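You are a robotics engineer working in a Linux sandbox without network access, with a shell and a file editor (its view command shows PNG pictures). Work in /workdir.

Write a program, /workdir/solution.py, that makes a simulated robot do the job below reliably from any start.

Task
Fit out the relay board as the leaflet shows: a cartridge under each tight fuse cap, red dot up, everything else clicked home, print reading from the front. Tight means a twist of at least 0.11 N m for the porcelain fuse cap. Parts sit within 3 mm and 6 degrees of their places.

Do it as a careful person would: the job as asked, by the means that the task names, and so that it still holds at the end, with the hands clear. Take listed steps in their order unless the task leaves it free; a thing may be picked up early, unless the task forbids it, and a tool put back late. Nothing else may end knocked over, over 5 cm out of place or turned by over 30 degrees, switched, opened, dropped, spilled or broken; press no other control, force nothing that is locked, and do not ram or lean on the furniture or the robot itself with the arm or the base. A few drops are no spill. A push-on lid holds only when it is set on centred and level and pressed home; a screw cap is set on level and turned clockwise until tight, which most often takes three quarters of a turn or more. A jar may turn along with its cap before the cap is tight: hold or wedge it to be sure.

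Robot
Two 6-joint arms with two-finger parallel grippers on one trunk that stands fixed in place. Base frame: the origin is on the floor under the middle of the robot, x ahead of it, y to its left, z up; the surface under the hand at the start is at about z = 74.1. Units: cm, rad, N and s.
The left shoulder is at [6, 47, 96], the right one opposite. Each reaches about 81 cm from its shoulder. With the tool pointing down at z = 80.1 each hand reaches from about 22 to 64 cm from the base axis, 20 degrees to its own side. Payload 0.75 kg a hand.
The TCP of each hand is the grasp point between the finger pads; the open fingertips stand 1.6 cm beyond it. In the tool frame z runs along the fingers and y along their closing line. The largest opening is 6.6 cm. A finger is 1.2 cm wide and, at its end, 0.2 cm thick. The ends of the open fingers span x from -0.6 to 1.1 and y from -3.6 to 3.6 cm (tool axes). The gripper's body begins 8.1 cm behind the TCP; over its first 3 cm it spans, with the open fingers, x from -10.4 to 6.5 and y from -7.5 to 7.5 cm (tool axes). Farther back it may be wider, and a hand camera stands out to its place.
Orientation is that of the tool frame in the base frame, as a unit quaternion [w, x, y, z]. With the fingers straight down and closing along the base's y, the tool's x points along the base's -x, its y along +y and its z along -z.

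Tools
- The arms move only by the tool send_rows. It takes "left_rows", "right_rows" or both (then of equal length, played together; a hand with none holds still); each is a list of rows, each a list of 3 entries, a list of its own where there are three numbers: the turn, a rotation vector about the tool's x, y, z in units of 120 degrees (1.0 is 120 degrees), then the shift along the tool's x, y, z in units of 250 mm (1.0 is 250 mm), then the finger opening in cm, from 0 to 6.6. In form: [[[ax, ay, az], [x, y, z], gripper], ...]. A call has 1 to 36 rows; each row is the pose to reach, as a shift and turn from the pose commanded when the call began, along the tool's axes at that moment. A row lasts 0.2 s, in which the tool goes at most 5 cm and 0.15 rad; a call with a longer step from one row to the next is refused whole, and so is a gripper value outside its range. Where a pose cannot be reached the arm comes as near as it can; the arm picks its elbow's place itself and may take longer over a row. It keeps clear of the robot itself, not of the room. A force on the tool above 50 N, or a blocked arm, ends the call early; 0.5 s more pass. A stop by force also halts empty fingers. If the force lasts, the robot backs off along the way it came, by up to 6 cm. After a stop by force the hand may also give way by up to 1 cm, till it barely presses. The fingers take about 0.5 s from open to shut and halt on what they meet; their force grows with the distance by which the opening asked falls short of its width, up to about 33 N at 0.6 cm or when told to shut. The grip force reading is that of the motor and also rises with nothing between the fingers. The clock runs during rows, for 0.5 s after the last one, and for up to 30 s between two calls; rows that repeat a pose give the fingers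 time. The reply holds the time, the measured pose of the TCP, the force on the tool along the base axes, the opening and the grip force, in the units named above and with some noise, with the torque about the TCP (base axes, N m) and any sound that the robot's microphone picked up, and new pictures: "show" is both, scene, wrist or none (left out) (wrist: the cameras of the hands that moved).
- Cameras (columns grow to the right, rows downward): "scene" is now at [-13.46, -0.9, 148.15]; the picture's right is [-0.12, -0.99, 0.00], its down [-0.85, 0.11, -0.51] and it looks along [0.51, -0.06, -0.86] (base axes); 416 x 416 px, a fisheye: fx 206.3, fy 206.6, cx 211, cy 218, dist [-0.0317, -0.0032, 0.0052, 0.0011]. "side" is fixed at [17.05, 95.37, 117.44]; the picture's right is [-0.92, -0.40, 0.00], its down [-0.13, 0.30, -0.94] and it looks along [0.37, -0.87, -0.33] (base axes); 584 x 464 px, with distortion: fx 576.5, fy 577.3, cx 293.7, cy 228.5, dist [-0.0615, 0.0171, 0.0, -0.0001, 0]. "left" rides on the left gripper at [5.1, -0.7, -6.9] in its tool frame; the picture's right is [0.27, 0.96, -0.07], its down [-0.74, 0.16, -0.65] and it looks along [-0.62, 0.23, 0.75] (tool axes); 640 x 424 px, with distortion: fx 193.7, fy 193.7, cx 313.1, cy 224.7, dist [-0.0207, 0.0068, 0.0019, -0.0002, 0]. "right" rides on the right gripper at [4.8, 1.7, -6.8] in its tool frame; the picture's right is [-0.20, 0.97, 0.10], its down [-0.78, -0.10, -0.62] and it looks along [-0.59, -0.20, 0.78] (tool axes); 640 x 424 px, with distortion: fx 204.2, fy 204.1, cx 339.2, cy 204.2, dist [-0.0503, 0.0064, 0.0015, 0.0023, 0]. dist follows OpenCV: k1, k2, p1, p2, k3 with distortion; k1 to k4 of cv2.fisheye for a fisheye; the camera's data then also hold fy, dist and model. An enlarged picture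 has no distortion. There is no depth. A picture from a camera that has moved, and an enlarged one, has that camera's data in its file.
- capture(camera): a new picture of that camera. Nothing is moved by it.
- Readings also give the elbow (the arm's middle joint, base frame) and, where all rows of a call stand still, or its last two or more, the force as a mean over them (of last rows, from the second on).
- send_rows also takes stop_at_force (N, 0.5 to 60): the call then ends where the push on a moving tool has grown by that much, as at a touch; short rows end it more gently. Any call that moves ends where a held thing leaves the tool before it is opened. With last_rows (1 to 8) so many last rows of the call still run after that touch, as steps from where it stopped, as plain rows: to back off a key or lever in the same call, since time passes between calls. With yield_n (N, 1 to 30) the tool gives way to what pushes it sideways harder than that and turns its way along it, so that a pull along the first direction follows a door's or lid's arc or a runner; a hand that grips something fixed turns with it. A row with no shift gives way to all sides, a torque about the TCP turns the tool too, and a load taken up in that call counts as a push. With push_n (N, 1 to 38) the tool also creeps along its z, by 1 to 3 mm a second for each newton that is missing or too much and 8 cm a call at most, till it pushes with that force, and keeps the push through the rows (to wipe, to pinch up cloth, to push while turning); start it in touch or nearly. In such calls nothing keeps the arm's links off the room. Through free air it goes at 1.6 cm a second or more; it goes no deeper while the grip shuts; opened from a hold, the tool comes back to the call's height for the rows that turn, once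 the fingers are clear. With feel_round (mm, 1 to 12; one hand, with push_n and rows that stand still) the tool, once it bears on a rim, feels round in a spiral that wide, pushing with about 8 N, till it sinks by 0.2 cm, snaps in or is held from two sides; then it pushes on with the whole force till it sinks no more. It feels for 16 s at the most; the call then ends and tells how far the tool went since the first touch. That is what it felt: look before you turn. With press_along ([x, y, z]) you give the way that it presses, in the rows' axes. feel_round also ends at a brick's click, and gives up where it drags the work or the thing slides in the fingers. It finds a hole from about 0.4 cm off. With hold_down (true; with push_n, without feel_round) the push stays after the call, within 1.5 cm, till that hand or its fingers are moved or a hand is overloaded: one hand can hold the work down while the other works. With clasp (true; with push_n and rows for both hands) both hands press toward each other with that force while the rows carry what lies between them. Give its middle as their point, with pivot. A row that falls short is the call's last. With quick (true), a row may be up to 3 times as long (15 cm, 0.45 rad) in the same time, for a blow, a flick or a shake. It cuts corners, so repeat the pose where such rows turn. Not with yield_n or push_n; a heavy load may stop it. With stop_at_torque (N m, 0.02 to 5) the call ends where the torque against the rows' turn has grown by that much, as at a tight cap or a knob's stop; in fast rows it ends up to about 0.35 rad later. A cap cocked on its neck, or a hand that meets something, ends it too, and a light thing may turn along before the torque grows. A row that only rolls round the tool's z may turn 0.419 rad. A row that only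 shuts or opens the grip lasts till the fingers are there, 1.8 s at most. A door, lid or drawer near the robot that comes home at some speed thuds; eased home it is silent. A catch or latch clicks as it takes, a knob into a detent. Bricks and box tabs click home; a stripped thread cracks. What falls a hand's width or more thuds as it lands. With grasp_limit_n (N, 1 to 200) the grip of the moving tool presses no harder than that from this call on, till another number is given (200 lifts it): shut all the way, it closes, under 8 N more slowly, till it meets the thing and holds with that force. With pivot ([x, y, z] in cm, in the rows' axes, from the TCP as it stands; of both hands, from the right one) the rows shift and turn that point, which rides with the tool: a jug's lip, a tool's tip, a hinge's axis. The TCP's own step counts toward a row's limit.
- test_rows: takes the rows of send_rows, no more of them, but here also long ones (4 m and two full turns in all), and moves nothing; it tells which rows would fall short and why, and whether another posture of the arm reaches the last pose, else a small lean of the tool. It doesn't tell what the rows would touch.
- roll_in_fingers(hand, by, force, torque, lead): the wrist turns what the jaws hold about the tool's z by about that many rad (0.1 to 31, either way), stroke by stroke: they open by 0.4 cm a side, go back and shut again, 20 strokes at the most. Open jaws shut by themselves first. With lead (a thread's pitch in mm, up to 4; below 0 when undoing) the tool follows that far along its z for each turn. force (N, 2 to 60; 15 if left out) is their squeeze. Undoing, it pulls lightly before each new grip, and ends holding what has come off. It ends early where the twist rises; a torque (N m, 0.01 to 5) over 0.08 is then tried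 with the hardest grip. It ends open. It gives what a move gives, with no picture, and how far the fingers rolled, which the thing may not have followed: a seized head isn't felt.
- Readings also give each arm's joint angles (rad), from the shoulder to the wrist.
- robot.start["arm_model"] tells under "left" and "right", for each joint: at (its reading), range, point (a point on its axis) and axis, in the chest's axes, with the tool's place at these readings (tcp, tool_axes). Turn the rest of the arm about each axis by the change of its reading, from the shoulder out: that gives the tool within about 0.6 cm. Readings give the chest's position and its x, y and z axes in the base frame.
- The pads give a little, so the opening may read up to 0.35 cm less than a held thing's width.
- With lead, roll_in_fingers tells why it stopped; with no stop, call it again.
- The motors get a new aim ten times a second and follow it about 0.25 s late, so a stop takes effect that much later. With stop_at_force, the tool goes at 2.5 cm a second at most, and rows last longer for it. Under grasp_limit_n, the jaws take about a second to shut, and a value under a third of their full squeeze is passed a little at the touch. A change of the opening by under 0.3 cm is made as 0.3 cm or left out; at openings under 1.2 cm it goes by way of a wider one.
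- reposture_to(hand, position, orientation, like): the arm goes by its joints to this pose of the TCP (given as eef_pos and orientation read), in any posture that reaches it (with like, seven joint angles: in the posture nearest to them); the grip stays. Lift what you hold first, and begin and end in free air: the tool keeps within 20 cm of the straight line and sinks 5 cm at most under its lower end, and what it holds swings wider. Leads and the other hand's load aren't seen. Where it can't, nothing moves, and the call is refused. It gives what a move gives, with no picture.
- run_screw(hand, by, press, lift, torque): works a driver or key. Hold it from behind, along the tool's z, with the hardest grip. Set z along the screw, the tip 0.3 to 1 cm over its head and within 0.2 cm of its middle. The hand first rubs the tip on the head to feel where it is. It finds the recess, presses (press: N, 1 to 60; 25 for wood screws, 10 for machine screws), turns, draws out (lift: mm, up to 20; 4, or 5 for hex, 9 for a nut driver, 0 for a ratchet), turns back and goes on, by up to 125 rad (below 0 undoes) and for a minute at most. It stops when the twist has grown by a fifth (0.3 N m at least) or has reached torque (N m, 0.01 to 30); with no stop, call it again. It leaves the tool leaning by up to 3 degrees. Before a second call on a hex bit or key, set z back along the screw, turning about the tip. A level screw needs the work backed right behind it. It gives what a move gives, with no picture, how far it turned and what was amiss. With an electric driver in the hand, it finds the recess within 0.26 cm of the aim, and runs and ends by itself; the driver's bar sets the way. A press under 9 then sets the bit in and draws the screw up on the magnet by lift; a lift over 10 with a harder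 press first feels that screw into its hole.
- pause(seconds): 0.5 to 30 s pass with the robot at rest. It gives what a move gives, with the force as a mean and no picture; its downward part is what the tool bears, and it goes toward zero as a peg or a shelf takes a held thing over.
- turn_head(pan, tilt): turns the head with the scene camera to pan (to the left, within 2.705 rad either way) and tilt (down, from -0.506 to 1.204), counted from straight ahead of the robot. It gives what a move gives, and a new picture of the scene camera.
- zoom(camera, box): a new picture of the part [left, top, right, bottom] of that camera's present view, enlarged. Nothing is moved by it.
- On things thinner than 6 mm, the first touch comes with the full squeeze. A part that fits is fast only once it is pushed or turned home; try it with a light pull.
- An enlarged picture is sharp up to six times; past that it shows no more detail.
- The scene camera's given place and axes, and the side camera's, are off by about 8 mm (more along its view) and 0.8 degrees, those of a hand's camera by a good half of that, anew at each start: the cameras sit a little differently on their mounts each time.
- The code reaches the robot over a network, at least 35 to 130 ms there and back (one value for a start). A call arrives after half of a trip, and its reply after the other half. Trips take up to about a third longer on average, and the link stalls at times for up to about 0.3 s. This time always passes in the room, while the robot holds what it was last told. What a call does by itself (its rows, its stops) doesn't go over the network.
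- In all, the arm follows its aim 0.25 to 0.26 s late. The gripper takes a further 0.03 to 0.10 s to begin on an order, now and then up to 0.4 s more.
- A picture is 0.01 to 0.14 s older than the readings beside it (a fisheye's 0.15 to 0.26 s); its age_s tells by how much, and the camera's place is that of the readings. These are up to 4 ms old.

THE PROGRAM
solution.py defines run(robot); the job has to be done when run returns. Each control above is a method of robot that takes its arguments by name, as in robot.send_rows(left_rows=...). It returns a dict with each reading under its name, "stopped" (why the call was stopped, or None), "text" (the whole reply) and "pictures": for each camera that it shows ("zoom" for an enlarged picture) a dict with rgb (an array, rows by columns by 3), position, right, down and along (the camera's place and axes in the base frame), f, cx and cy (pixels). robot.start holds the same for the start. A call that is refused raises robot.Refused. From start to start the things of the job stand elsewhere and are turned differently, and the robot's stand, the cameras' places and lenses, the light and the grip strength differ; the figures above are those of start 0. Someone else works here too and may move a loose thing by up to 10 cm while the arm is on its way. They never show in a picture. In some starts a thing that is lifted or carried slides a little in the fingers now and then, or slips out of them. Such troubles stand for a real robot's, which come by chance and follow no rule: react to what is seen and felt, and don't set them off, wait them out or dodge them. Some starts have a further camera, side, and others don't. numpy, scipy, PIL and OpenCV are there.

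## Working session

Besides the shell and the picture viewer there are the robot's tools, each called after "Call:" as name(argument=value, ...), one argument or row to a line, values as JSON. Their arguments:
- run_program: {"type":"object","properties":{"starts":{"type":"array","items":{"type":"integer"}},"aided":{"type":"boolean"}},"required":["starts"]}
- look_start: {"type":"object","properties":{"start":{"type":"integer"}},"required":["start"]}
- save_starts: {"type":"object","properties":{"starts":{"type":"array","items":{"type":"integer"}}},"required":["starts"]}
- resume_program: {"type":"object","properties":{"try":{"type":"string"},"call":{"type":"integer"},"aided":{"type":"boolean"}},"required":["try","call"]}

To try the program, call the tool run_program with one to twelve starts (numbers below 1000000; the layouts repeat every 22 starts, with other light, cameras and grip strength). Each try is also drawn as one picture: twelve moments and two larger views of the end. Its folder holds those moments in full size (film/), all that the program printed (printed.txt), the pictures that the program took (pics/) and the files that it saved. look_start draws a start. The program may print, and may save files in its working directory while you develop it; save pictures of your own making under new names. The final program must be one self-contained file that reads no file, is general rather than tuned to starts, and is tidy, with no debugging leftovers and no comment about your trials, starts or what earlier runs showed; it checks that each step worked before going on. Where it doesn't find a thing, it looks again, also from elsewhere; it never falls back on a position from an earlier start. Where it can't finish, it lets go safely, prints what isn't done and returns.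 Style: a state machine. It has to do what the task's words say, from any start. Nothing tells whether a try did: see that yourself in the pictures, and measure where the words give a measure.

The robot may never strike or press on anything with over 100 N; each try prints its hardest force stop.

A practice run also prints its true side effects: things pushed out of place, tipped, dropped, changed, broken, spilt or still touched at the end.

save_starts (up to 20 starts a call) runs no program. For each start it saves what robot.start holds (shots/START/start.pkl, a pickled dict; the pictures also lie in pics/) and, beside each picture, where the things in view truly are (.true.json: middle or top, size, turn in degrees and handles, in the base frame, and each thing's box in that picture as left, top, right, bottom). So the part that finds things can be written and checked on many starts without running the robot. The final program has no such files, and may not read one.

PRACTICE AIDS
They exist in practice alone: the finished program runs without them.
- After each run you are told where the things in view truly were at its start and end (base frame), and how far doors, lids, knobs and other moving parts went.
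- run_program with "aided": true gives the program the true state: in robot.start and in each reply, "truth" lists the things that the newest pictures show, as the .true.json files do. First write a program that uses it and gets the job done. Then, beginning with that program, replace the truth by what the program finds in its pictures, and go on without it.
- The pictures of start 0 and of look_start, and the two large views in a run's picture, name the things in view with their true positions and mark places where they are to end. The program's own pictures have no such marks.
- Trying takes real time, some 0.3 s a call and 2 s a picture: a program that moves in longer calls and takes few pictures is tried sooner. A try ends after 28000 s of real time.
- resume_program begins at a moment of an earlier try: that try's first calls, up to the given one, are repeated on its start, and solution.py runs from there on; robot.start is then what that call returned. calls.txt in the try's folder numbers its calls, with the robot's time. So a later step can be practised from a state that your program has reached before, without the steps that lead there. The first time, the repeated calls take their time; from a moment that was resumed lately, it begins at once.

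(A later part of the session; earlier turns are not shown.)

```bash
cd /workdir && cat src/h*
```

```text
# --------------------------------------------------------------------------- the job

HEAD_POSES = [(0.1, 0.85), (-0.25, 0.95), (0.45, 0.75)]
# Where a hand looks at the board from: towards its own side, away, up, then yaw and tilt.
VIEWPOINTS = [(8, -14, 16, 0, 10), (-2, -10, 13, 50, 20), (16, 0, 12, 85, 10), (4, 0, 13, 30, 30),
              (8, -16, 12, -35, 0), (2, -12, 13, 0, 45)]
ATTEMPTS, SEARCHES, SETBACKS = 14, 2, 30
FULL_GRIP, TWISTING_GRIPS = 200, (14, 18, 24, 200)
TIGHT = 0.11


class Head:
    """The scene camera."""

    def __init__(self, robot):
        self.robot, self.poses, self.picture, self.mat_colour = robot, itertools.cycle(HEAD_POSES), None, MAT

    def turn(self):
        pan, tilt = next(self.poses)
        self.picture = self.robot.turn_head(pan=pan, tilt=tilt)["pictures"]["scene"]

    def look(self, point, radius):
        picture, seen = self.picture, apply(inv(camera_pose(self.picture)), point)
        middle = unit(seen[:2]) * np.arctan2(norm(seen[:2]), seen[2]) * picture["f"] + (picture["cx"], picture["cy"])
        box = zoom_box(picture, middle, radius * picture["f"] / norm(seen))
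        view = View.of(self.robot.zoom(camera="scene", box=box)["pictures"]["zoom"], self.mat_colour)
        self.mat_colour = view.mat_colour
        return view


class Job:
    """The state machine. A state is a method that returns the next state; a `Setback` leads to `recover`."""

    def __init__(self, robot):
        self.robot, self.bench, self.head = robot, Bench(), Head(robot)
        self.arms = [Arm(robot, name) for name in ("left", "right")]
        self.attempts, self.searches = collections.Counter(), collections.Counter()
        self.arm, self.setbacks = self.arms[0], 0
        self.wanted = self.seat = self.move = self.origin = None
        self.hold = None  # the pose of the part in the tool's axes
        self.correction, self.tries, self.is_fast = np.eye(4), 0, False

    def run(self, state):
        while state:
            try:
                state = state()
            except (Setback, self.robot.Refused) as trouble:
                print("Setback:", trouble)
                state = self.recover

    # ----- shared steps

    def park(self, arm):
        rest = hand_pose((28, 60 * arm.side, 106), 25 * arm.side)
        if norm(arm.error(rest, PAD)[:3]) > 5:
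            arm.follow(route(arm, rest, self.bench.obstacles()))

    def travel(self, arm, goal):
        for other in self.arms:
            if other is not arm:
                self.park(other)
        self.arm = arm
        if self.hold is None:
            arm.follow(route(arm, goal, self.bench.obstacles()))
        else:
            load = apply(self.hold, self.move.part.kind.shape.hull())
            arm.follow(route(arm, goal, self.bench.obstacles(self.move.part), load), 0.55)

    def surroundings(self, part=None):
        return [self.arm.fingers(), *self.bench.scene(part)]

    def look_at(self, point, radius, views=()):
        """Some views of a point, and one more from a hand if one can get there."""
        cost, arm, tool = plan_look(self.arms, point, 18 + radius / 2, self.bench.obstacles(), views)
        if np.isinf(cost):
            return views
        arm.opening = OPEN
        self.travel(arm, tool)
        return [*views, arm.look(point, radius)]

    def examine(self, kind, areas, expected=None):
        """Looks at some areas from three sides each for a missing part; says whether it is found."""
        bench, matches, handicap = self.bench, [(0, None)], 0.25 * kind.is_slender
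        for points in areas:
            middle, views = np.mean(points, 0), [best_view(bench.tiles, points[0])]
            for _ in range(2):
                views = self.look_at(middle, norm(points[0] - middle) + SEARCH_RADIUS + kind.shape.radius, views)
            matches.append(identify(views, kind, points, [TRUNK, *bench.scene()], bench.table))
            if expected:
                matches.append(confirm(views, kind.shape, expected.place, bench.scene(), 0.25))
            if max(matches, key=first)[0] > CERTAIN + handicap:
                break
        score, place = max(matches, key=first)
        if score < LIKELY + handicap:
            return False
        has_stayed = expected and any(expected.is_near(place @ spin) for spin in kind.spins)
        bench.parts.append(Part(kind, place, examinations=expected.examinations + 1 if has_stayed else 1))
        bench.map_clutter()
        return True

    def is_holding(self):
        return self.hold is not None and self.arm.opening == 0 and abs(self.arm.width + 0.1 - self.move.grasp.width) < 0.4

    def measure_hold(self):
        """Finds how the part sits in the fingers: as before, or slid down and swung about the pads."""
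        arm, part, shape = self.arm, self.move.part, self.move.part.kind.shape
        if not self.is_holding():
            raise Setback(f"the {part.kind.name} is not in the fingers")
        guess, pads = arm.tool @ self.hold, inv(self.hold) @ pose(PAD)
        view, others = arm.look(apply(guess, shape.middle), shape.radius + 1), self.surroundings(part)
        view = view if part.kind.is_slender else view.reduced(2)
        kept = fit_edges([view], shape, guess, guess, spread(0.03, (0.15, 0.3, 0.3), pads), others, (6, 3))
        doubt = spread((0.4, 0.03, 0.4), (0.3, 8, 0.3), pads)
        fits = [fit_edges([view], shape, guess, guess, doubt, others, (24, 12, 6, 3))]
        if kept[1] < 0.45:
            slides = [shift(z=-drop) @ guess @ pads @ turn(y=swing * DEG) @ inv(pads)
                      for drop, swing in itertools.product((0.1, 0.4, 0.8), (-14, -7, 0, 7, 14))]
            fits += [fit_edges([view], shape, slide, guess, doubt, others, (10, 5, 3)) for slide in slides]
        slid = max(fits, key=second)
        self.fits = kept[1], slid[1]
        part.place, share = slid if slid[1] > kept[1] + 0.12 else kept
        self.hold = inv(arm.tool) @ part.place
        return share

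    def measure_board(self):
        """The correction that takes the board to where this hand's camera sees it now."""
        bench, view = self.bench, self.arm.look()
        doubt = spread(0.25, 0.8, inv(bench.board) @ self.arm.tool)
        others = [self.arm.fingers(), *bench.things()]
        place, share = fit_edges([view], bench.board_shape, bench.board, bench.board, doubt, others, (8, 3))
        self.board_share = share
        return place @ inv(bench.board) if share > 0.35 else np.eye(4)

    def tool_for(self, height):
        """The tool's pose that holds the part this far over its goal."""
        return shift(z=height) @ self.correction @ self.move.goal @ inv(self.hold)

    def height(self):
        """How far the held part is over its goal."""
        return -self.arm.error(self.tool_for(0), self.hold[:3, 3])[2]

    @property
    def entry(self):
        """How far over its goal the part meets its socket."""
        kind = self.move.part.kind
        return (kind.entry - kind.home) * self.bench.scale * (self.move.purpose == "fit")

    @property
    def stiff(self):
        """How far over its goal the part may come to a stand when it is well in its socket."""
        return self.move.part.kind.stiff * self.bench.scale

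    def is_in_socket(self):
        miss = self.arm.error(self.tool_for(0), self.hold[:3, 3])
        return self.move.purpose == "fit" and norm(miss[:2]) < 0.5 and -miss[2] < self.stiff + 0.2

    def bring(self, height):
        """Takes the part to a height over its goal; what it has to go sideways, it goes at the higher end."""
        arm, goal, rise = self.arm, self.tool_for(height), height - self.height()
        corner = shift(z=rise) @ arm.tool if rise > 0 else shift(z=-rise) @ goal
        arm.follow(arm.line(arm.tool, corner) + arm.line(corner, goal), 0.3)
        arm.settle(goal, self.hold[:3, 3], 0.15)

    def open_round(self, tool):
        """Opens the fingers as far from the part as there is room beside it."""
        width, obstacles = self.move.grasp.width, self.bench.obstacles(self.move.part)
        gaps = [(obstacles.clearance(apply(tool, finger_points(round(width + 2 * gap, 1))), gap) + 0.2 * gap, gap)
                for gap in np.linspace(FINGER_ROOM, 1, 5)]
        self.arm.grip(width + 2 * max(gaps)[1])

    def shut(self, force):
        for _ in range(2):
            self.arm.grip(0, grasp_limit_n=force)
            if self.is_holding():
                return
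        raise Setback(f"the {self.move.part.kind.name} is not between the fingers")

    def push(self, force):
        self.arm.push(self.tool_for(self.height()), self.hold[:3, 3], force)

    def open_seats(self):
        return [(kind, seat) for kind in self.bench.kinds for seat in self.bench.open_seats(kind)]

    # ----- states

    def wake(self):
        for arm in self.arms:
            arm.find_aim()
            arm.move(shift(z=max(102 - arm.tool[2, 3], 1)) @ arm.tool)
            self.park(arm)
        return self.find_board

    def find_board(self):
        for _ in HEAD_POSES:
            self.head.turn()
            if self.bench.find_board(self.head.look(self.bench.board[:3, 3], 25)):
                return self.calibrate
        print("Nothing is done: the relay board was not found.")
        return None

    def calibrate(self):
        for arm in self.arms:
            for index, (x, y, z, yaw, tilt) in enumerate(VIEWPOINTS):
                arm.opening = 2.5 if index in (0, 4) else OPEN
                self.travel(arm, self.bench.board @ hand_pose((-x * arm.side, y, z), 90 - yaw * arm.side, tilt))
                if arm.opening < OPEN:
                    self.bench.sight_fingers(arm)
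                    arm.grip(OPEN)
                self.bench.sight_board(arm)
        return self.survey

    def survey(self):
        bench = self.bench
        for arm in self.arms:
            self.park(arm)
        views = [self.head.look((x, y, bench.table), 10) for x in (62, 36) for y in (42, 24, 6, -12, -30)]
        bench.anchor(views)
        bench.take_stock(views)
        return self.choose

    def search(self):
        """Looks for a missing part with the hand cameras: where the bench has changed, then all over it."""
        bench, kind = self.bench, self.wanted
        lost_at = bench.lost_at.get(kind, bench.board[:3, 3])
        if self.examine(kind, sorted(bench.changes(), key=lambda points: norm(points[0] - lost_at))):
            return self.choose
        for cell in sorted((np.r_[cell, bench.table] for cell in CELLS), key=lambda cell: norm(cell - lost_at)):
            views, spots = self.look_at(cell, CELL_RADIUS + 5), [pose(cell) @ rest for rest in kind.rests()]
            matches = bench.find_parts(views, kind, spots, 10, self.surroundings()) if views else []
            if self.examine(kind, [[apply(place, kind.shape.middle)] for score, place in matches[:1] if score > LIKELY]):
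                break
        return self.choose

    def choose(self):
        """Plans the next move for the first open seat. A loose part on the board goes before those on the mat."""
        bench = self.bench
        for kind, seat in self.open_seats():
            is_empty = kind.fastening == "thread" and not any(part.seat == seat for part in bench.parts)
            if self.attempts[kind, seat] >= ATTEMPTS or is_empty:
                continue
            loose = [part for part in bench.parts if part.kind is kind and not part.seat]
            moves = [plan_move(bench, self.arms, part, seat) for part in loose]
            move = cheapest(move for move in moves if move and bench.off_board(move.part.middle) < 0) or cheapest(moves)
            self.wanted, self.seat = kind, seat
            if not move and self.searches[kind] < SEARCHES:
                self.searches[kind] += 1
                return self.search if bench.missing(kind) else self.survey
            clearings = (move for part in loose for move in plan_clearing(bench, self.arms, part) if move)
            if move := move or next(clearings, None):
                self.attempts[kind, seat] += 1
                self.move, self.searches[kind] = move, 0
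                return self.inspect
        return self.finish

    def inspect(self):
        """Looks at the part from just before it: it may not be where it was."""
        part, arm, shape = self.move.part, self.move.grasp.arm, self.move.part.kind.shape
        arm.opening = OPEN
        self.travel(arm, self.move.start @ shift(z=-HOVER))
        view, others = arm.look(part.middle, 1.4 * shape.radius + 1.5), self.surroundings(part)
        if part.examinations:
            score, place = confirm([view], shape, part.place, others, 0.25)
        else:
            score, place = recognise(view, part.kind, part.place, 2, others)
        if part.kind.is_slender and not part.has_fallen:
            place = slide_to_ends(view, shape, place, others)
        doubt = spread((0.3, 0.3, 0.04), (0.3, 0.3, 3), shape.level(place))
        place, _ = fit_edges([view], shape, place, place, doubt, others, (6, 3))
        if score < (FEEBLE if part.examinations else CLEAR):
            if part.examinations < 2:  # After that, it is this view that is poor.
                return self.look_again
            place = part.place
        if part.kind.make is cartridge_shape and (inv(place) @ view.camera)[2, 3] > shape.high[2] + 2:
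            if redness(view, place, shape) < 0.2:
                place = place @ pose(2 * shape.middle, (np.pi, 0, 0))
        is_as_planned, part.place = part.is_near(place), place
        return self.choose if not is_as_planned else self.drag if self.move.purpose == "drag" else self.take

    def look_again(self):
        """The part is not as it was expected: it may lean or have fallen there, or be elsewhere."""
        part = self.move.part
        self.bench.forget(part)
        return self.choose if self.examine(part.kind, [[part.middle]], part) else self.survey

    def drag(self):
        arm, touch = self.arm, self.move.grasp
        start, end = self.move.start, self.move.goal @ touch.pose
        self.move.part.examinations = 0
        arm.grip(touch.width)
        arm.move(shift(z=1) @ start)
        for place, height in ((start, -0.7), (end, -0.7), (end, 3)):
            arm.move(shift(z=height) @ place, 0.2, free=False)
        return self.survey

    def take(self):
        arm, grasp, tool = self.arm, self.move.grasp, self.move.start
        self.open_round(tool)
        arm.settle(tool @ shift(z=-2.6), PAD, 0.15)
        arm.settle(tool, PAD, 0.08, 0.13)
        self.hold, self.correction, self.tries, arm.sounds = inv(grasp.pose), np.eye(4), 0, ""
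        self.origin, self.move.part.examinations = tool @ self.hold, 0
        self.shut(FULL_GRIP)
        missed = inv(arm.tool) @ tool
        self.hold = pose(apply(missed, PAD) * [1, 0, 1], (0, to_vector(missed)[4], 0)) @ inv(grasp.pose @ pose(PAD))
        return self.fasten if self.is_in_socket() else self.carry

    def carry(self):
        self.travel(self.arm, self.tool_for(self.entry + 3))
        self.measure_hold()
        return self.align if self.move.purpose == "fit" else self.set_down

    def set_down(self):
        self.bring(0.8)
        self.measure_hold()
        self.arm.move(self.tool_for(-0.15), 0.15, free=False)
        self.push(1)
        return self.release

    def put_aside(self):
        """The part cannot be fitted as it is held: it goes to a free spot, to be taken anew."""
        self.bench.mishaps.append(self.move.goal @ self.move.grasp.pose)
        part, kind, obstacles = self.move.part, self.move.part.kind, self.bench.obstacles(self.move.part)
        grasp = dataclasses.replace(self.move.grasp, pose=inv(self.hold))
        spots = [(*rate(grasp, kind, shift(z=0.5) @ spot, obstacles), spot) for spot in free_spots(kind, kind.rests(), obstacles)]
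        cost, spin, spot = min([*spots, (25, np.eye(4), self.origin)], key=lambda option: option[0] + 20 * lean_of(option[2]))
        self.move, self.correction = Move(part, grasp, spin, spot @ spin, cost), np.eye(4)
        return self.carry

    def align(self):
        arm, grasp, obstacles = self.arm, self.move.grasp, self.bench.obstacles(self.move.part)
        if self.tries > 2 or np.isinf(strain(arm, arm.within_reach(self.tool_for(0.4), 0.6), grasp.width, obstacles)):
            return self.put_aside
        self.tries += 1
        self.bring(self.entry + 0.7)
        if self.measure_hold() < 0.25:
            return self.put_aside
        self.correction = self.measure_board()
        arm.settle(self.tool_for(self.entry + 0.55), self.hold[:3, 3])
        return self.insert

    def insert(self):
        self.arm.sounds = ""
        self.arm.move(self.tool_for(self.entry - 0.65), 0.15, free=False)
        if self.height() > self.entry - 0.27:
            self.push(5)
        if self.height() > max(self.entry - 0.27, self.stiff):
            return self.align
        if self.height() > self.stiff + 0.1:
            self.arm.move(self.tool_for(self.stiff - 0.15), 0.15, free=False)
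        return self.fasten

    def fasten(self):
        self.is_fast = False
        return self.screw if self.move.part.kind.fastening == "thread" else self.press

    def press(self):
        """Presses harder step by step, and once more when the part is home. One that jams is lifted and set anew."""
        arm, clicks = self.arm, self.move.part.kind.fastening == "click"
        if not clicks:
            arm.move(self.tool_for(-0.15), 0.15, free=False)
        for force in (8, 15, 22, 29, 35):
            was_fast = self.is_fast
            self.push(force)
            self.is_fast = arm.has_snapped if clicks else self.height() < 0.2
            if was_fast or norm(arm.force) > 41 or force > 8 and not self.is_fast and self.height() > self.stiff:
                break
        self.push(3 * clicks)
        self.is_fast = arm.has_snapped if clicks else self.is_fast
        return self.align if not self.is_fast else self.release if clicks else self.straighten

    def straighten(self):
        """Pressing draws the hand aside, and a part that is held by friction alone would stay leaning."""
        self.arm.settle(self.tool_for(self.height()), PAD, 0.06, 0.6)
        return self.release

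    def screw(self):
        """Turns the cap stroke by stroke, till the fingers slip on it at well over the torque asked for."""
        arm, grasp = self.arm, self.move.grasp
        _, start, end = stroke_range(grasp, self.move.goal, self.bench.obstacles(self.move.part))
        self.push(3)
        if not self.is_in_socket():
            return self.align
        top, lead = self.height(), THREAD_LENGTH * self.bench.scale / (2 * np.pi * THREAD_TURNS)
        yaws, turned, idle, twists = np.linspace(start, end, 16), 0.0, [0.08], []

        def tool(yaw, angle):
            return shift(z=max(top - lead * angle, 0)) @ self.correction @ self.move.goal @ turn(z=yaw) @ inv(self.hold)

        def sweep(yaws, angles):
            arm.follow([arm.reach(tool(*step)) for step in zip(yaws, angles)], 0.9, free=False)
            return arm.torque[2]

        while len(twists) < 8 and sum(twist > 1.8 * TIGHT for twist in twists) < 2:
            if turned:
                arm.grip(grasp.width + 2.5 * FINGER_ROOM)
                self.hold = inv(grasp.pose)
                sweep(yaws[::-1], np.full(len(yaws), turned))
                arm.settle(tool(start, turned), PAD, 0.15, 0.25)
            self.shut(TWISTING_GRIPS[len(twists) // 2])
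            angles = turned + start - yaws
            turned = angles[-1]
            if lead * turned < top and idle[-1] < np.median(idle) + TIGHT:
                idle.append(sweep(yaws, angles))
            else:
                twists.append(max(map(sweep, np.split(yaws, 4), np.split(angles, 4))) - np.median(idle))
        self.twists = np.round(idle, 2), np.round(twists, 2), turned / DEG, top
        self.is_fast = max(twists) > 1.4 * TIGHT
        return self.release

    def release(self):
        """Opens, takes back what the hand has sprung aside, and draws the fingers off."""
        arm, tool = self.arm, self.arm.tool
        self.move.part.place, self.hold = self.move.goal, None
        self.open_round(tool)
        arm.settle(tool, PAD, 0.15, 0.6)
        arm.move(tool @ shift(z=-HOVER + 1), free=False)
        arm.grip(arm.opening + 1.5)
        self.is_fast, self.tries = self.is_fast and (arm.has_snapped or "pop" not in arm.sounds), 0
        return self.verify if self.move.purpose == "fit" else self.choose

    def verify(self):
        """Measures the part in its seat, now that the fingers have let go; from other sides if it looks wrong."""
        arm, part, shape = self.arm, self.move.part, self.move.part.kind.shape
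        home = self.measure_board() @ part.place
        view, others = arm.look(part.middle, shape.radius + 1.5), self.surroundings(part)
        view = view if part.kind.is_slender else view.reduced(2)
        fits = [fit_edges([view], shape, guess, guess, spread((0.03, 0.03, 0.2), (0.4, 0.4, 1.5)), others, (8, 4))
                for guess in (home, shift(z=0.35) @ home)]
        place, share = max(fits, key=lambda fit: fit[1] - 0.15 * fit[0][2, 3])
        error = to_vector(inv(home) @ place)
        self.verdict = error * np.repeat([10, 57], 3), share, self.is_fast
        if self.is_fast and share > 0.35 and norm(error[:2]) < 0.25 and error[2] < 0.22 and norm(error[3:]) < 5 * DEG:
            part.seat = self.seat
        elif self.is_fast and self.tries < 2:
            self.tries += 1
            self.look_at(part.middle, shape.radius, [view])
            return self.verify
        else:
            part.place = part.place @ from_vector(error)
        return self.choose

    def recover(self):
        """Gets the hand free, with the part unless that is in its socket, and takes stock."""
        arm, self.setbacks = self.arm, self.setbacks + 1
        if self.setbacks > SETBACKS + 4:
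            return self.report
        if self.move and not self.is_holding():
            self.bench.mishaps.append(self.move.start)
        if self.hold is not None and self.is_in_socket():
            self.move.part.place, self.hold = shift(z=self.height()) @ self.move.goal, None
        elif self.hold is not None and not self.is_holding():
            self.bench.forget(self.move.part)
            self.hold = None
        elif self.hold is not None and self.setbacks >= SETBACKS:
            return self.let_go
        if self.hold is None:
            arm.grip(arm.width + 2 * FINGER_ROOM)
        if arm.tool[2, 3] < self.bench.table + 14:
            arm.move(shift(z=4) @ arm.tool, free=False)
        if not arm.aim_known:
            arm.find_aim()
        return self.put_aside if self.hold is not None else self.survey if self.setbacks < SETBACKS else self.finish

    def let_go(self):
        """Lowers a part that cannot be put anywhere till it touches down; `recover` then opens the fingers."""
        arm, self.hold = self.arm, None
        arm.send(arm.line(arm.tool, shift(z=self.bench.table + 2 - arm.tool[2, 3]) @ arm.tool), stop_at_force=15)
        return self.recover

    def finish(self):
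        for arm in self.arms:
            self.park(arm)
        return self.report

    def report(self):
        for kind, seat in self.open_seats():
            print(f"Not done: {kind.name} {sorted(kind.seats).index(seat) + 1} of {len(kind.seats)}.")
        if not self.open_seats():
            print("The relay board is fitted out.")


def run(robot):
    job = Job(robot)
    job.run(job.wake)
```

```bash
cd /workdir && cat src/g*
```

```text
# --------------------------------------------------------------------------- planning

def hand_pose(point, yaw, tilt=0):
    """The tool at a point, its fingers leaning by `tilt` degrees towards the bearing `yaw`."""
    return pose(point, (0, 0, yaw * DEG)) @ turn(y=np.pi - tilt * DEG)


# The hand comes at a part from this far back, and its bodies are drawn out by as much.
HOVER = 5.5
GRIPPER_BODY = np.concatenate([lattice((-3.5, -7.5, -12 - HOVER), (3.5, 7.5, -8.1), 3.2),
                               lattice((-10.4, -3, -12 - HOVER), (-5.5, 3, -8.1), 3.2),
                               lattice((-3.5, -3.5, -22 - HOVER), (3.5, 3.5, -22), 6)])
CAMERA_BODY = lattice((-1.1, -1.1, -1.1 - HOVER), (1.1,) * 3, 2)
FINGER_ROOM, LEAST_WRIST_BEND = 0.4, 0.3
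DETOUR = 3.0  # the cost of setting a part down and taking it anew
STAGING_SPOTS = [(x, y) for y in (0, 6, -6, 12, -12, 18, -18, 24, -24, 30) for x in (32, 27)] + [(38, -18), (38, 30)]


@functools.lru_cache(maxsize=None)
def finger_points(opening):
    points = []
    for z in np.r_[np.arange(1.6, -3.7, -0.525), -4.3, -4.9, -5.9, -7.0]:
        back, front, _, outer = (np.interp(z, np.array(FINGER)[:, 0], column) for column in np.array(FINGER).T[1:])
        points += [(x, side * (opening / 2 + outer), z) for x in np.linspace(back, front, 4) for side in (-1, 1)]
    return np.array(points)


def body_points(arm):
    return np.r_[GRIPPER_BODY, CAMERA_BODY + arm.eye[:3, 3]]


@dataclasses.dataclass(eq=False)
class Grasp:
    arm: Arm
    pose: np.ndarray  # of the tool, in the part's axes
    width: float
    cost: float


@dataclasses.dataclass(eq=False)
class Move:
    """Taking a part to a goal. `spin` is the turn of its symmetry at which it is taken."""
    part: Part
    grasp: Grasp
    spin: np.ndarray
    goal: np.ndarray
    cost: float
    purpose: str = "stage"

    @property
    def start(self):
        return self.part.place @ self.spin @ self.grasp.pose


def cheapest(moves):
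    """The best of some moves; None if none of them can be made."""
    return min((move for move in moves if move and np.isfinite(move.cost)), key=lambda move: move.cost, default=None)


def grasps_of(holds, tilts, arms, scale, tilt_cost=1):
    """All grasps at some holds. Those from which the camera sees the part's side cost least."""
    return [Grasp(arm, turn(z=hold.yaw * DEG) @ hand_pose((hold.along * scale, 0, hold.height * scale), 0, tilt) @ pose(-PAD),
                  hold.width * scale, hold.cost + tilt_cost * ((tilt - 10) / (35 if tilt > 10 else 20)) ** 2 + max(hold.width - 4.5, 0))
            for arm, hold, tilt in itertools.product(arms, holds, tilts)]


def side_grasps(kind, tilts, arms, scale):
    """Grasps all over a part's sides, for one that has fallen."""
    shape, holds = kind.shape, [dataclasses.replace(hold, cost=0.5) for hold in kind.holds[:4]]
    sides = shape.points[shape.points[:, 1] > shape.high[1] - 0.11, 2] / scale
    low, high = sides.min() + 0.45, sides.max() - 0.25
    for hold, along, up in itertools.product(kind.holds[:4], (0, -1, 1), (0, 0.35, 0.7, 1)):
        room = 0.5 if kind.is_round else np.clip(shape.high[int(hold.yaw % 180 > 0)] / scale - 0.5, 0.5, 1.3)
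        holds.append(Hold(hold.yaw, hold.width, along * room, low + up * (high - low), abs(along) + 5 * (up - 0.55) ** 2))
    return grasps_of(holds, tilts, arms, scale, 0)


def end_grasps(shape, arms):
    """Grasps on the foot and the top of a part that lies on its side."""
    return [Grasp(arm, pose(shape.middle, (0, 0, roll * DEG)) @ turn(x=side * np.pi / 2) @ pose(-PAD - (0, 0, 0.3)),
                  shape.high[2], 3.0) for arm, roll, side in itertools.product(arms, range(0, 360, 15), (-1, 1))]


def strain(arm, tool, opening, obstacles):
    """How awkward a pose of the hand is, by reach and by room; infinite where it cannot be taken."""
    if abs(tool[2, 1]) > 0.7 or tool[2, 2] > 0 or opening > OPEN:
        return np.inf
    joints, stretch = arm.backward(tool), norm(arm.wrist(tool))
    if joints is None or stretch > STRETCH - 0.5 or arm.backward(arm.within_reach(tool @ shift(z=-HOVER))) is None:
        return np.inf
    margin = min(np.abs(joints - JOINT_RANGE).min(), joints[4] - LEAST_WRIST_BEND)
    fingers = obstacles.clearance(apply(tool, finger_points(round(opening, 1))), 1.0)
    body = obstacles.clearance(apply(tool, body_points(arm)), 1.8) if fingers > 0.1 else 0
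    if body < 0.3 or margin < 0.035:
        return np.inf
    excesses = [(stretch - 55.5) / 2, (0.2 - margin) / 0.12, (0.9 - fingers) / 0.4, (1.8 - body) / 0.7]
    excesses += [2 - norm((tool - mishap) / (0.3, 0.3, 0.3, 1.2)) for mishap in obstacles.mishaps]
    return (np.maximum(excesses, 0) ** 2).sum()


def rate(grasp, kind, place, obstacles):
    """The strain of a grasp on a part at some pose, and the turn of the part's symmetry that it is least at."""
    strains = [strain(grasp.arm, place @ spin @ grasp.pose, grasp.width + 2 * FINGER_ROOM, obstacles) for spin in kind.spins]
    return min(strains), kind.spins[np.argmin(strains)]


def ranked(grasps, ratings):
    """(cost, grasp, spin) of rated grasps, the best first."""
    return sorted(((grasp.cost + cost, grasp, spin) for grasp, (cost, spin) in zip(grasps, ratings)), key=first)


def best_picks(part, grasps, obstacles):
    return ranked(grasps, [rate(grasp, part.kind, part.place, obstacles) for grasp in grasps])


def suited(picks, kind, rest):
    """The best of some ranked grasps that stay off the table with the part at rest on it, two from a direction at most."""
    directions = collections.defaultdict(list)
    for cost, grasp, spin in itertools.takewhile(lambda pick: np.isfinite(pick[0]), picks):
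        tips = finger_points(round(grasp.width + 2 * FINGER_ROOM, 1))
        if any(tool[2, 2] < -0.4 and abs(tool[2, 1]) < 0.3 and apply(tool, tips)[:, 2].min() > 0.1
               for tool in rest @ np.array(kind.spins) @ grasp.pose):
            directions[grasp.arm, grasp.pose[:3, :3].tobytes()].append((cost, grasp, spin))
    return sorted((pick for picks in directions.values() for pick in picks[:2]), key=first)[:30]


def move_to(spot, part, picks, obstacles):
    """The cheapest way to take a part to a spot with one of some ranked grasps."""
    rated = [(cost, grasp, spin, *rate(grasp, part.kind, spot, obstacles)) for cost, grasp, spin in picks]
    cost, grasp, spin, more, end = min(rated, key=lambda option: option[0] + option[3], default=(np.inf, None, None, 0, spot))
    return Move(part, grasp, spin, spot @ end, cost + more)


def stroke_range(grasp, place, obstacles):
    """The cost of screwing a cap with this grasp, and the turns about its axis that a stroke goes from and to."""
    yaws = np.arange(0, 360, 5) * DEG
    strains = [strain(grasp.arm, place @ turn(z=yaw) @ grasp.pose, grasp.width + 2 * FINGER_ROOM, obstacles)
               for yaw in yaws] * 2
    return min((max(strains[end:end + steps + 1]) + 60 / steps, yaws[end] + yaws[steps], yaws[end])
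               for end in range(len(yaws)) for steps in range(4, 25))


def free_spots(kind, rests, obstacles):
    """Poses in which a part can be set down: in front of the board, or beside it if there is little room."""
    hull, spots = kind.shape.hull(), []
    for rest in rests:
        for yaw in kind.yaws(rest, 30):
            places = (pose((x, y, obstacles.table), (0, 0, yaw)) @ rest for x, y in STAGING_SPOTS)
            spots += itertools.islice((spot for spot in places if obstacles.clearance(apply(shift(z=1.5) @ spot, hull)) > 1.2), 12)
    return spots


def detours(part, picks, sequels, rest, obstacles):
    """Moves to free spots; each costs as well what the best of some grasps for its sequel does."""
    for spot in free_spots(part.kind, [rest], obstacles):
        move = move_to(spot, part, picks, obstacles)
        if np.isfinite(move.cost):
            yield dataclasses.replace(move, cost=DETOUR + move.cost / 2 + move_to(spot, part, sequels, obstacles).cost)


def plan_drag(arms, part, obstacles):
    """Hooking the fingertips over the far edge of a part and drawing it within reach; None if that is no help."""
    arm = min(arms, key=lambda arm: norm(arm.shoulder - part.middle))
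    inward, shape = (arm.shoulder - part.middle) * [1, 1, 0], part.kind.shape
    if norm(inward) < 56.5:
        return None
    hull = apply(part.place, shape.hull())
    outline = np.c_[hull[:, :2], np.maximum(hull[:, 2], hull[:, 2].min() + 0.8)]
    ways = [apply(turn(z=veer), unit(inward)) * (norm(inward) - 53.5) / np.cos(1.2 * veer)
            for veer in np.array([0, -12, 12, -24, 24, -36, 36]) * DEG]
    room, way = max(((min(obstacles.clearance(outline + share * way, 0.7) for share in (0.25, 0.5, 0.75, 1)), way)
                     for way in ways), key=first)
    edge = ((shape.high - shape.middle) / np.maximum(np.abs(unit(inward) @ part.place[:3, :3]), 0.01)).min()
    bearing, moves = np.arctan2(-inward[1], -inward[0]) / DEG, []
    for (rank, beyond), tilt in itertools.product(enumerate((1.0, 0.6, 0.3, -edge)), range(10, 61, 2)):
        top = np.r_[part.middle[:2], hull[:, 2].max()] - unit(inward) * (edge + beyond)
        start, end = (hand_pose(point, bearing, lean) @ shift(-FINGER[-1][2], 0, -FINGER[-1][0])
                      for point, lean in ((top, tilt), (top + way, max(tilt - 1.5 * norm(way), 10))))
        touch = Grasp(arm, inv(part.place) @ start, 2.5 if part.kind.is_slender else 1.3, 10 + 2 * rank ** 2 + (tilt / 20) ** 2)
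        cost = sum(strain(arm, between(start, end, share), touch.width, obstacles) for share in np.linspace(0, 1, 5))
        moves.append(Move(part, touch, np.eye(4), end @ inv(touch.pose), touch.cost + cost, "drag"))
    return cheapest(moves) if room > (-1 if part.kind.is_slender else 0) else None


def plan_righting(bench, arms, part):
    """Standing a fallen part up, or laying it on a side where that can be done; else getting it into the open."""
    kind, obstacles = part.kind, bench.obstacles(part)
    upright, *sides, top = kind.rests()
    grasps = side_grasps(kind, range(-175, 180, 10), arms, bench.scale) + end_grasps(kind.shape, arms)
    picks, stands = best_picks(part, grasps, obstacles), free_spots(kind, [upright], obstacles)
    standing = suited(picks, kind, upright)
    moves = [move_to(spot, part, standing, obstacles) for spot in stands]
    if all(move.cost > 2 * DETOUR for move in moves) and not kind.is_slender:
        grasps = side_grasps(kind, (-55, -45, -35, 35, 45, 55), arms, bench.scale)
        sequels = [(min([np.inf] + [rate(grasp, kind, spot, obstacles)[0] for spot in stands[::5]]), None) for grasp in grasps]
        for rest in sides:
            moves += detours(part, suited(picks, kind, rest), suited(ranked(grasps, sequels), kind, rest), rest, obstacles)
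        if not cheapest(moves) and part.place[2, 2] < 0:
            sequels = [(grasp.cost, grasp, None) for grasp in side_grasps(kind, (-135, 135), arms, bench.scale)]
            moves += detours(part, suited(picks, kind, top), suited(sequels, kind, top), top, obstacles)
    return cheapest(moves) or plan_drag(arms, part, obstacles)


def plan_clearing(bench, arms, part):
    """Taking the nearest loose part that can be taken away from one that it may be hemming in."""
    neighbours = [(Obstacles([other.thing], -np.inf).clearance(apply(part.place, part.kind.shape.hull()), 6), other)
                  for other in bench.parts if other is not part and not other.seat]
    for distance, other in sorted(neighbours, key=first):
        if distance < 6 and other.has_fallen:
            yield plan_righting(bench, arms, other)
        elif distance < 6:
            obstacles = bench.obstacles(other)
            picks = best_picks(other, grasps_of(other.kind.holds, range(-40, 61, 10), arms, bench.scale), obstacles)[:20]
            spots = [spot for spot in free_spots(other.kind, [np.eye(4)], obstacles) if norm(spot[:3, 3] - part.middle) > 14]
            yield cheapest(move_to(spot, other, picks, obstacles) for spot in spots)


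def plan_move(bench, arms, part, seat):
    """The best next move of a part: to its seat, or to a spot from which it can be taken anew."""
    if part.has_fallen:
        return plan_righting(bench, arms, part)
    kind, obstacles, home = part.kind, bench.obstacles(part), bench.on_board(seat, part.kind.home)
    grasps = grasps_of(kind.holds, range(-70, 71, 5), arms, bench.scale)
    picks = [rate(grasp, kind, part.place, obstacles) for grasp in grasps]
    if kind.fastening == "thread":
        ends = [(cost, turn(z=start)) for cost, start, _ in (stroke_range(grasp, home, obstacles) for grasp in grasps)]
    else:
        ends = [rate(grasp, kind, home, obstacles) for grasp in grasps]
    is_in_seat = norm((part.place - home)[:2, 3]) < 0.5
    if kind.is_round and is_in_seat:
        picks = [(cost, turn(z=yaw_of(inv(part.place) @ home)) @ spin) for cost, spin in ends]
    moves = [Move(part, grasp, pick[1], home @ end[1], grasp.cost + pick[0] / 2 + end[0], "fit")
             for grasp, pick, end in zip(grasps, picks, ends)]
    picks, ends = ranked(grasps, picks)[:16], ranked(grasps, ends)[:6]
    if picks[0][0] > (4.5 if kind.is_slender else 30) and not is_in_seat and (drag := plan_drag(arms, part, obstacles)):
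        return drag
    if min(move.cost for move in moves) > DETOUR + ends[0][0] + picks[0][0] / 2 and not is_in_seat:
        moves += detours(part, picks, ends, np.eye(4), obstacles)
    return cheapest(moves)


def plan_look(arms, point, distance, obstacles, views=()):
    """The cost, the arm and the tool's pose for a look at a point from above, from another side than some views."""
    options, sides = [], [unit(view.camera[:3, 3] - point) for view in views]
    for arm, yaw, tilt in itertools.product(arms, range(0, 360, 20), range(-60, 46, 15)):
        tool = hand_pose(point, yaw, tilt) @ pose(-apply(arm.eye, distance * unit(np.array([0, -0.3, 1]))))
        side = unit((tool @ arm.eye)[:3, 3] - point)
        cost = 6 * (1 - side[2]) + sum(8 * max(1 - norm(side - other), 0) ** 2 for other in sides)
        options.append((cost + strain(arm, tool, OPEN, obstacles) / 2, arm, tool))
    return min(options, key=first)


def route(arm, goal, obstacles, load=np.zeros((0, 3))):
    """Joints that take the hand, and the points of its load, up, across and down to a pose."""
    points = np.r_[body_points(arm), finger_points(round(max(arm.width, arm.opening), 1)), load]
    routes = []
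    for level in obstacles.table + np.arange(10, 30, 3):
        start, end = (arm.within_reach(shift(z=max(level - tool[2, 3], 0)) @ tool) for tool in (arm.tool, goal))
        up, down = arm.line(arm.tool, start), arm.line(end, goal)
        across = np.linspace(up[-1], down[0], int(4 * rows_between(start, end)) + 2)
        room = min(obstacles.clearance(apply(arm.forward(joints), points)) for joints in across)
        routes.append((room, [*up, *across, *down]))
        if room > 2.0:
            break
    return max(routes, key=first)[1]
```

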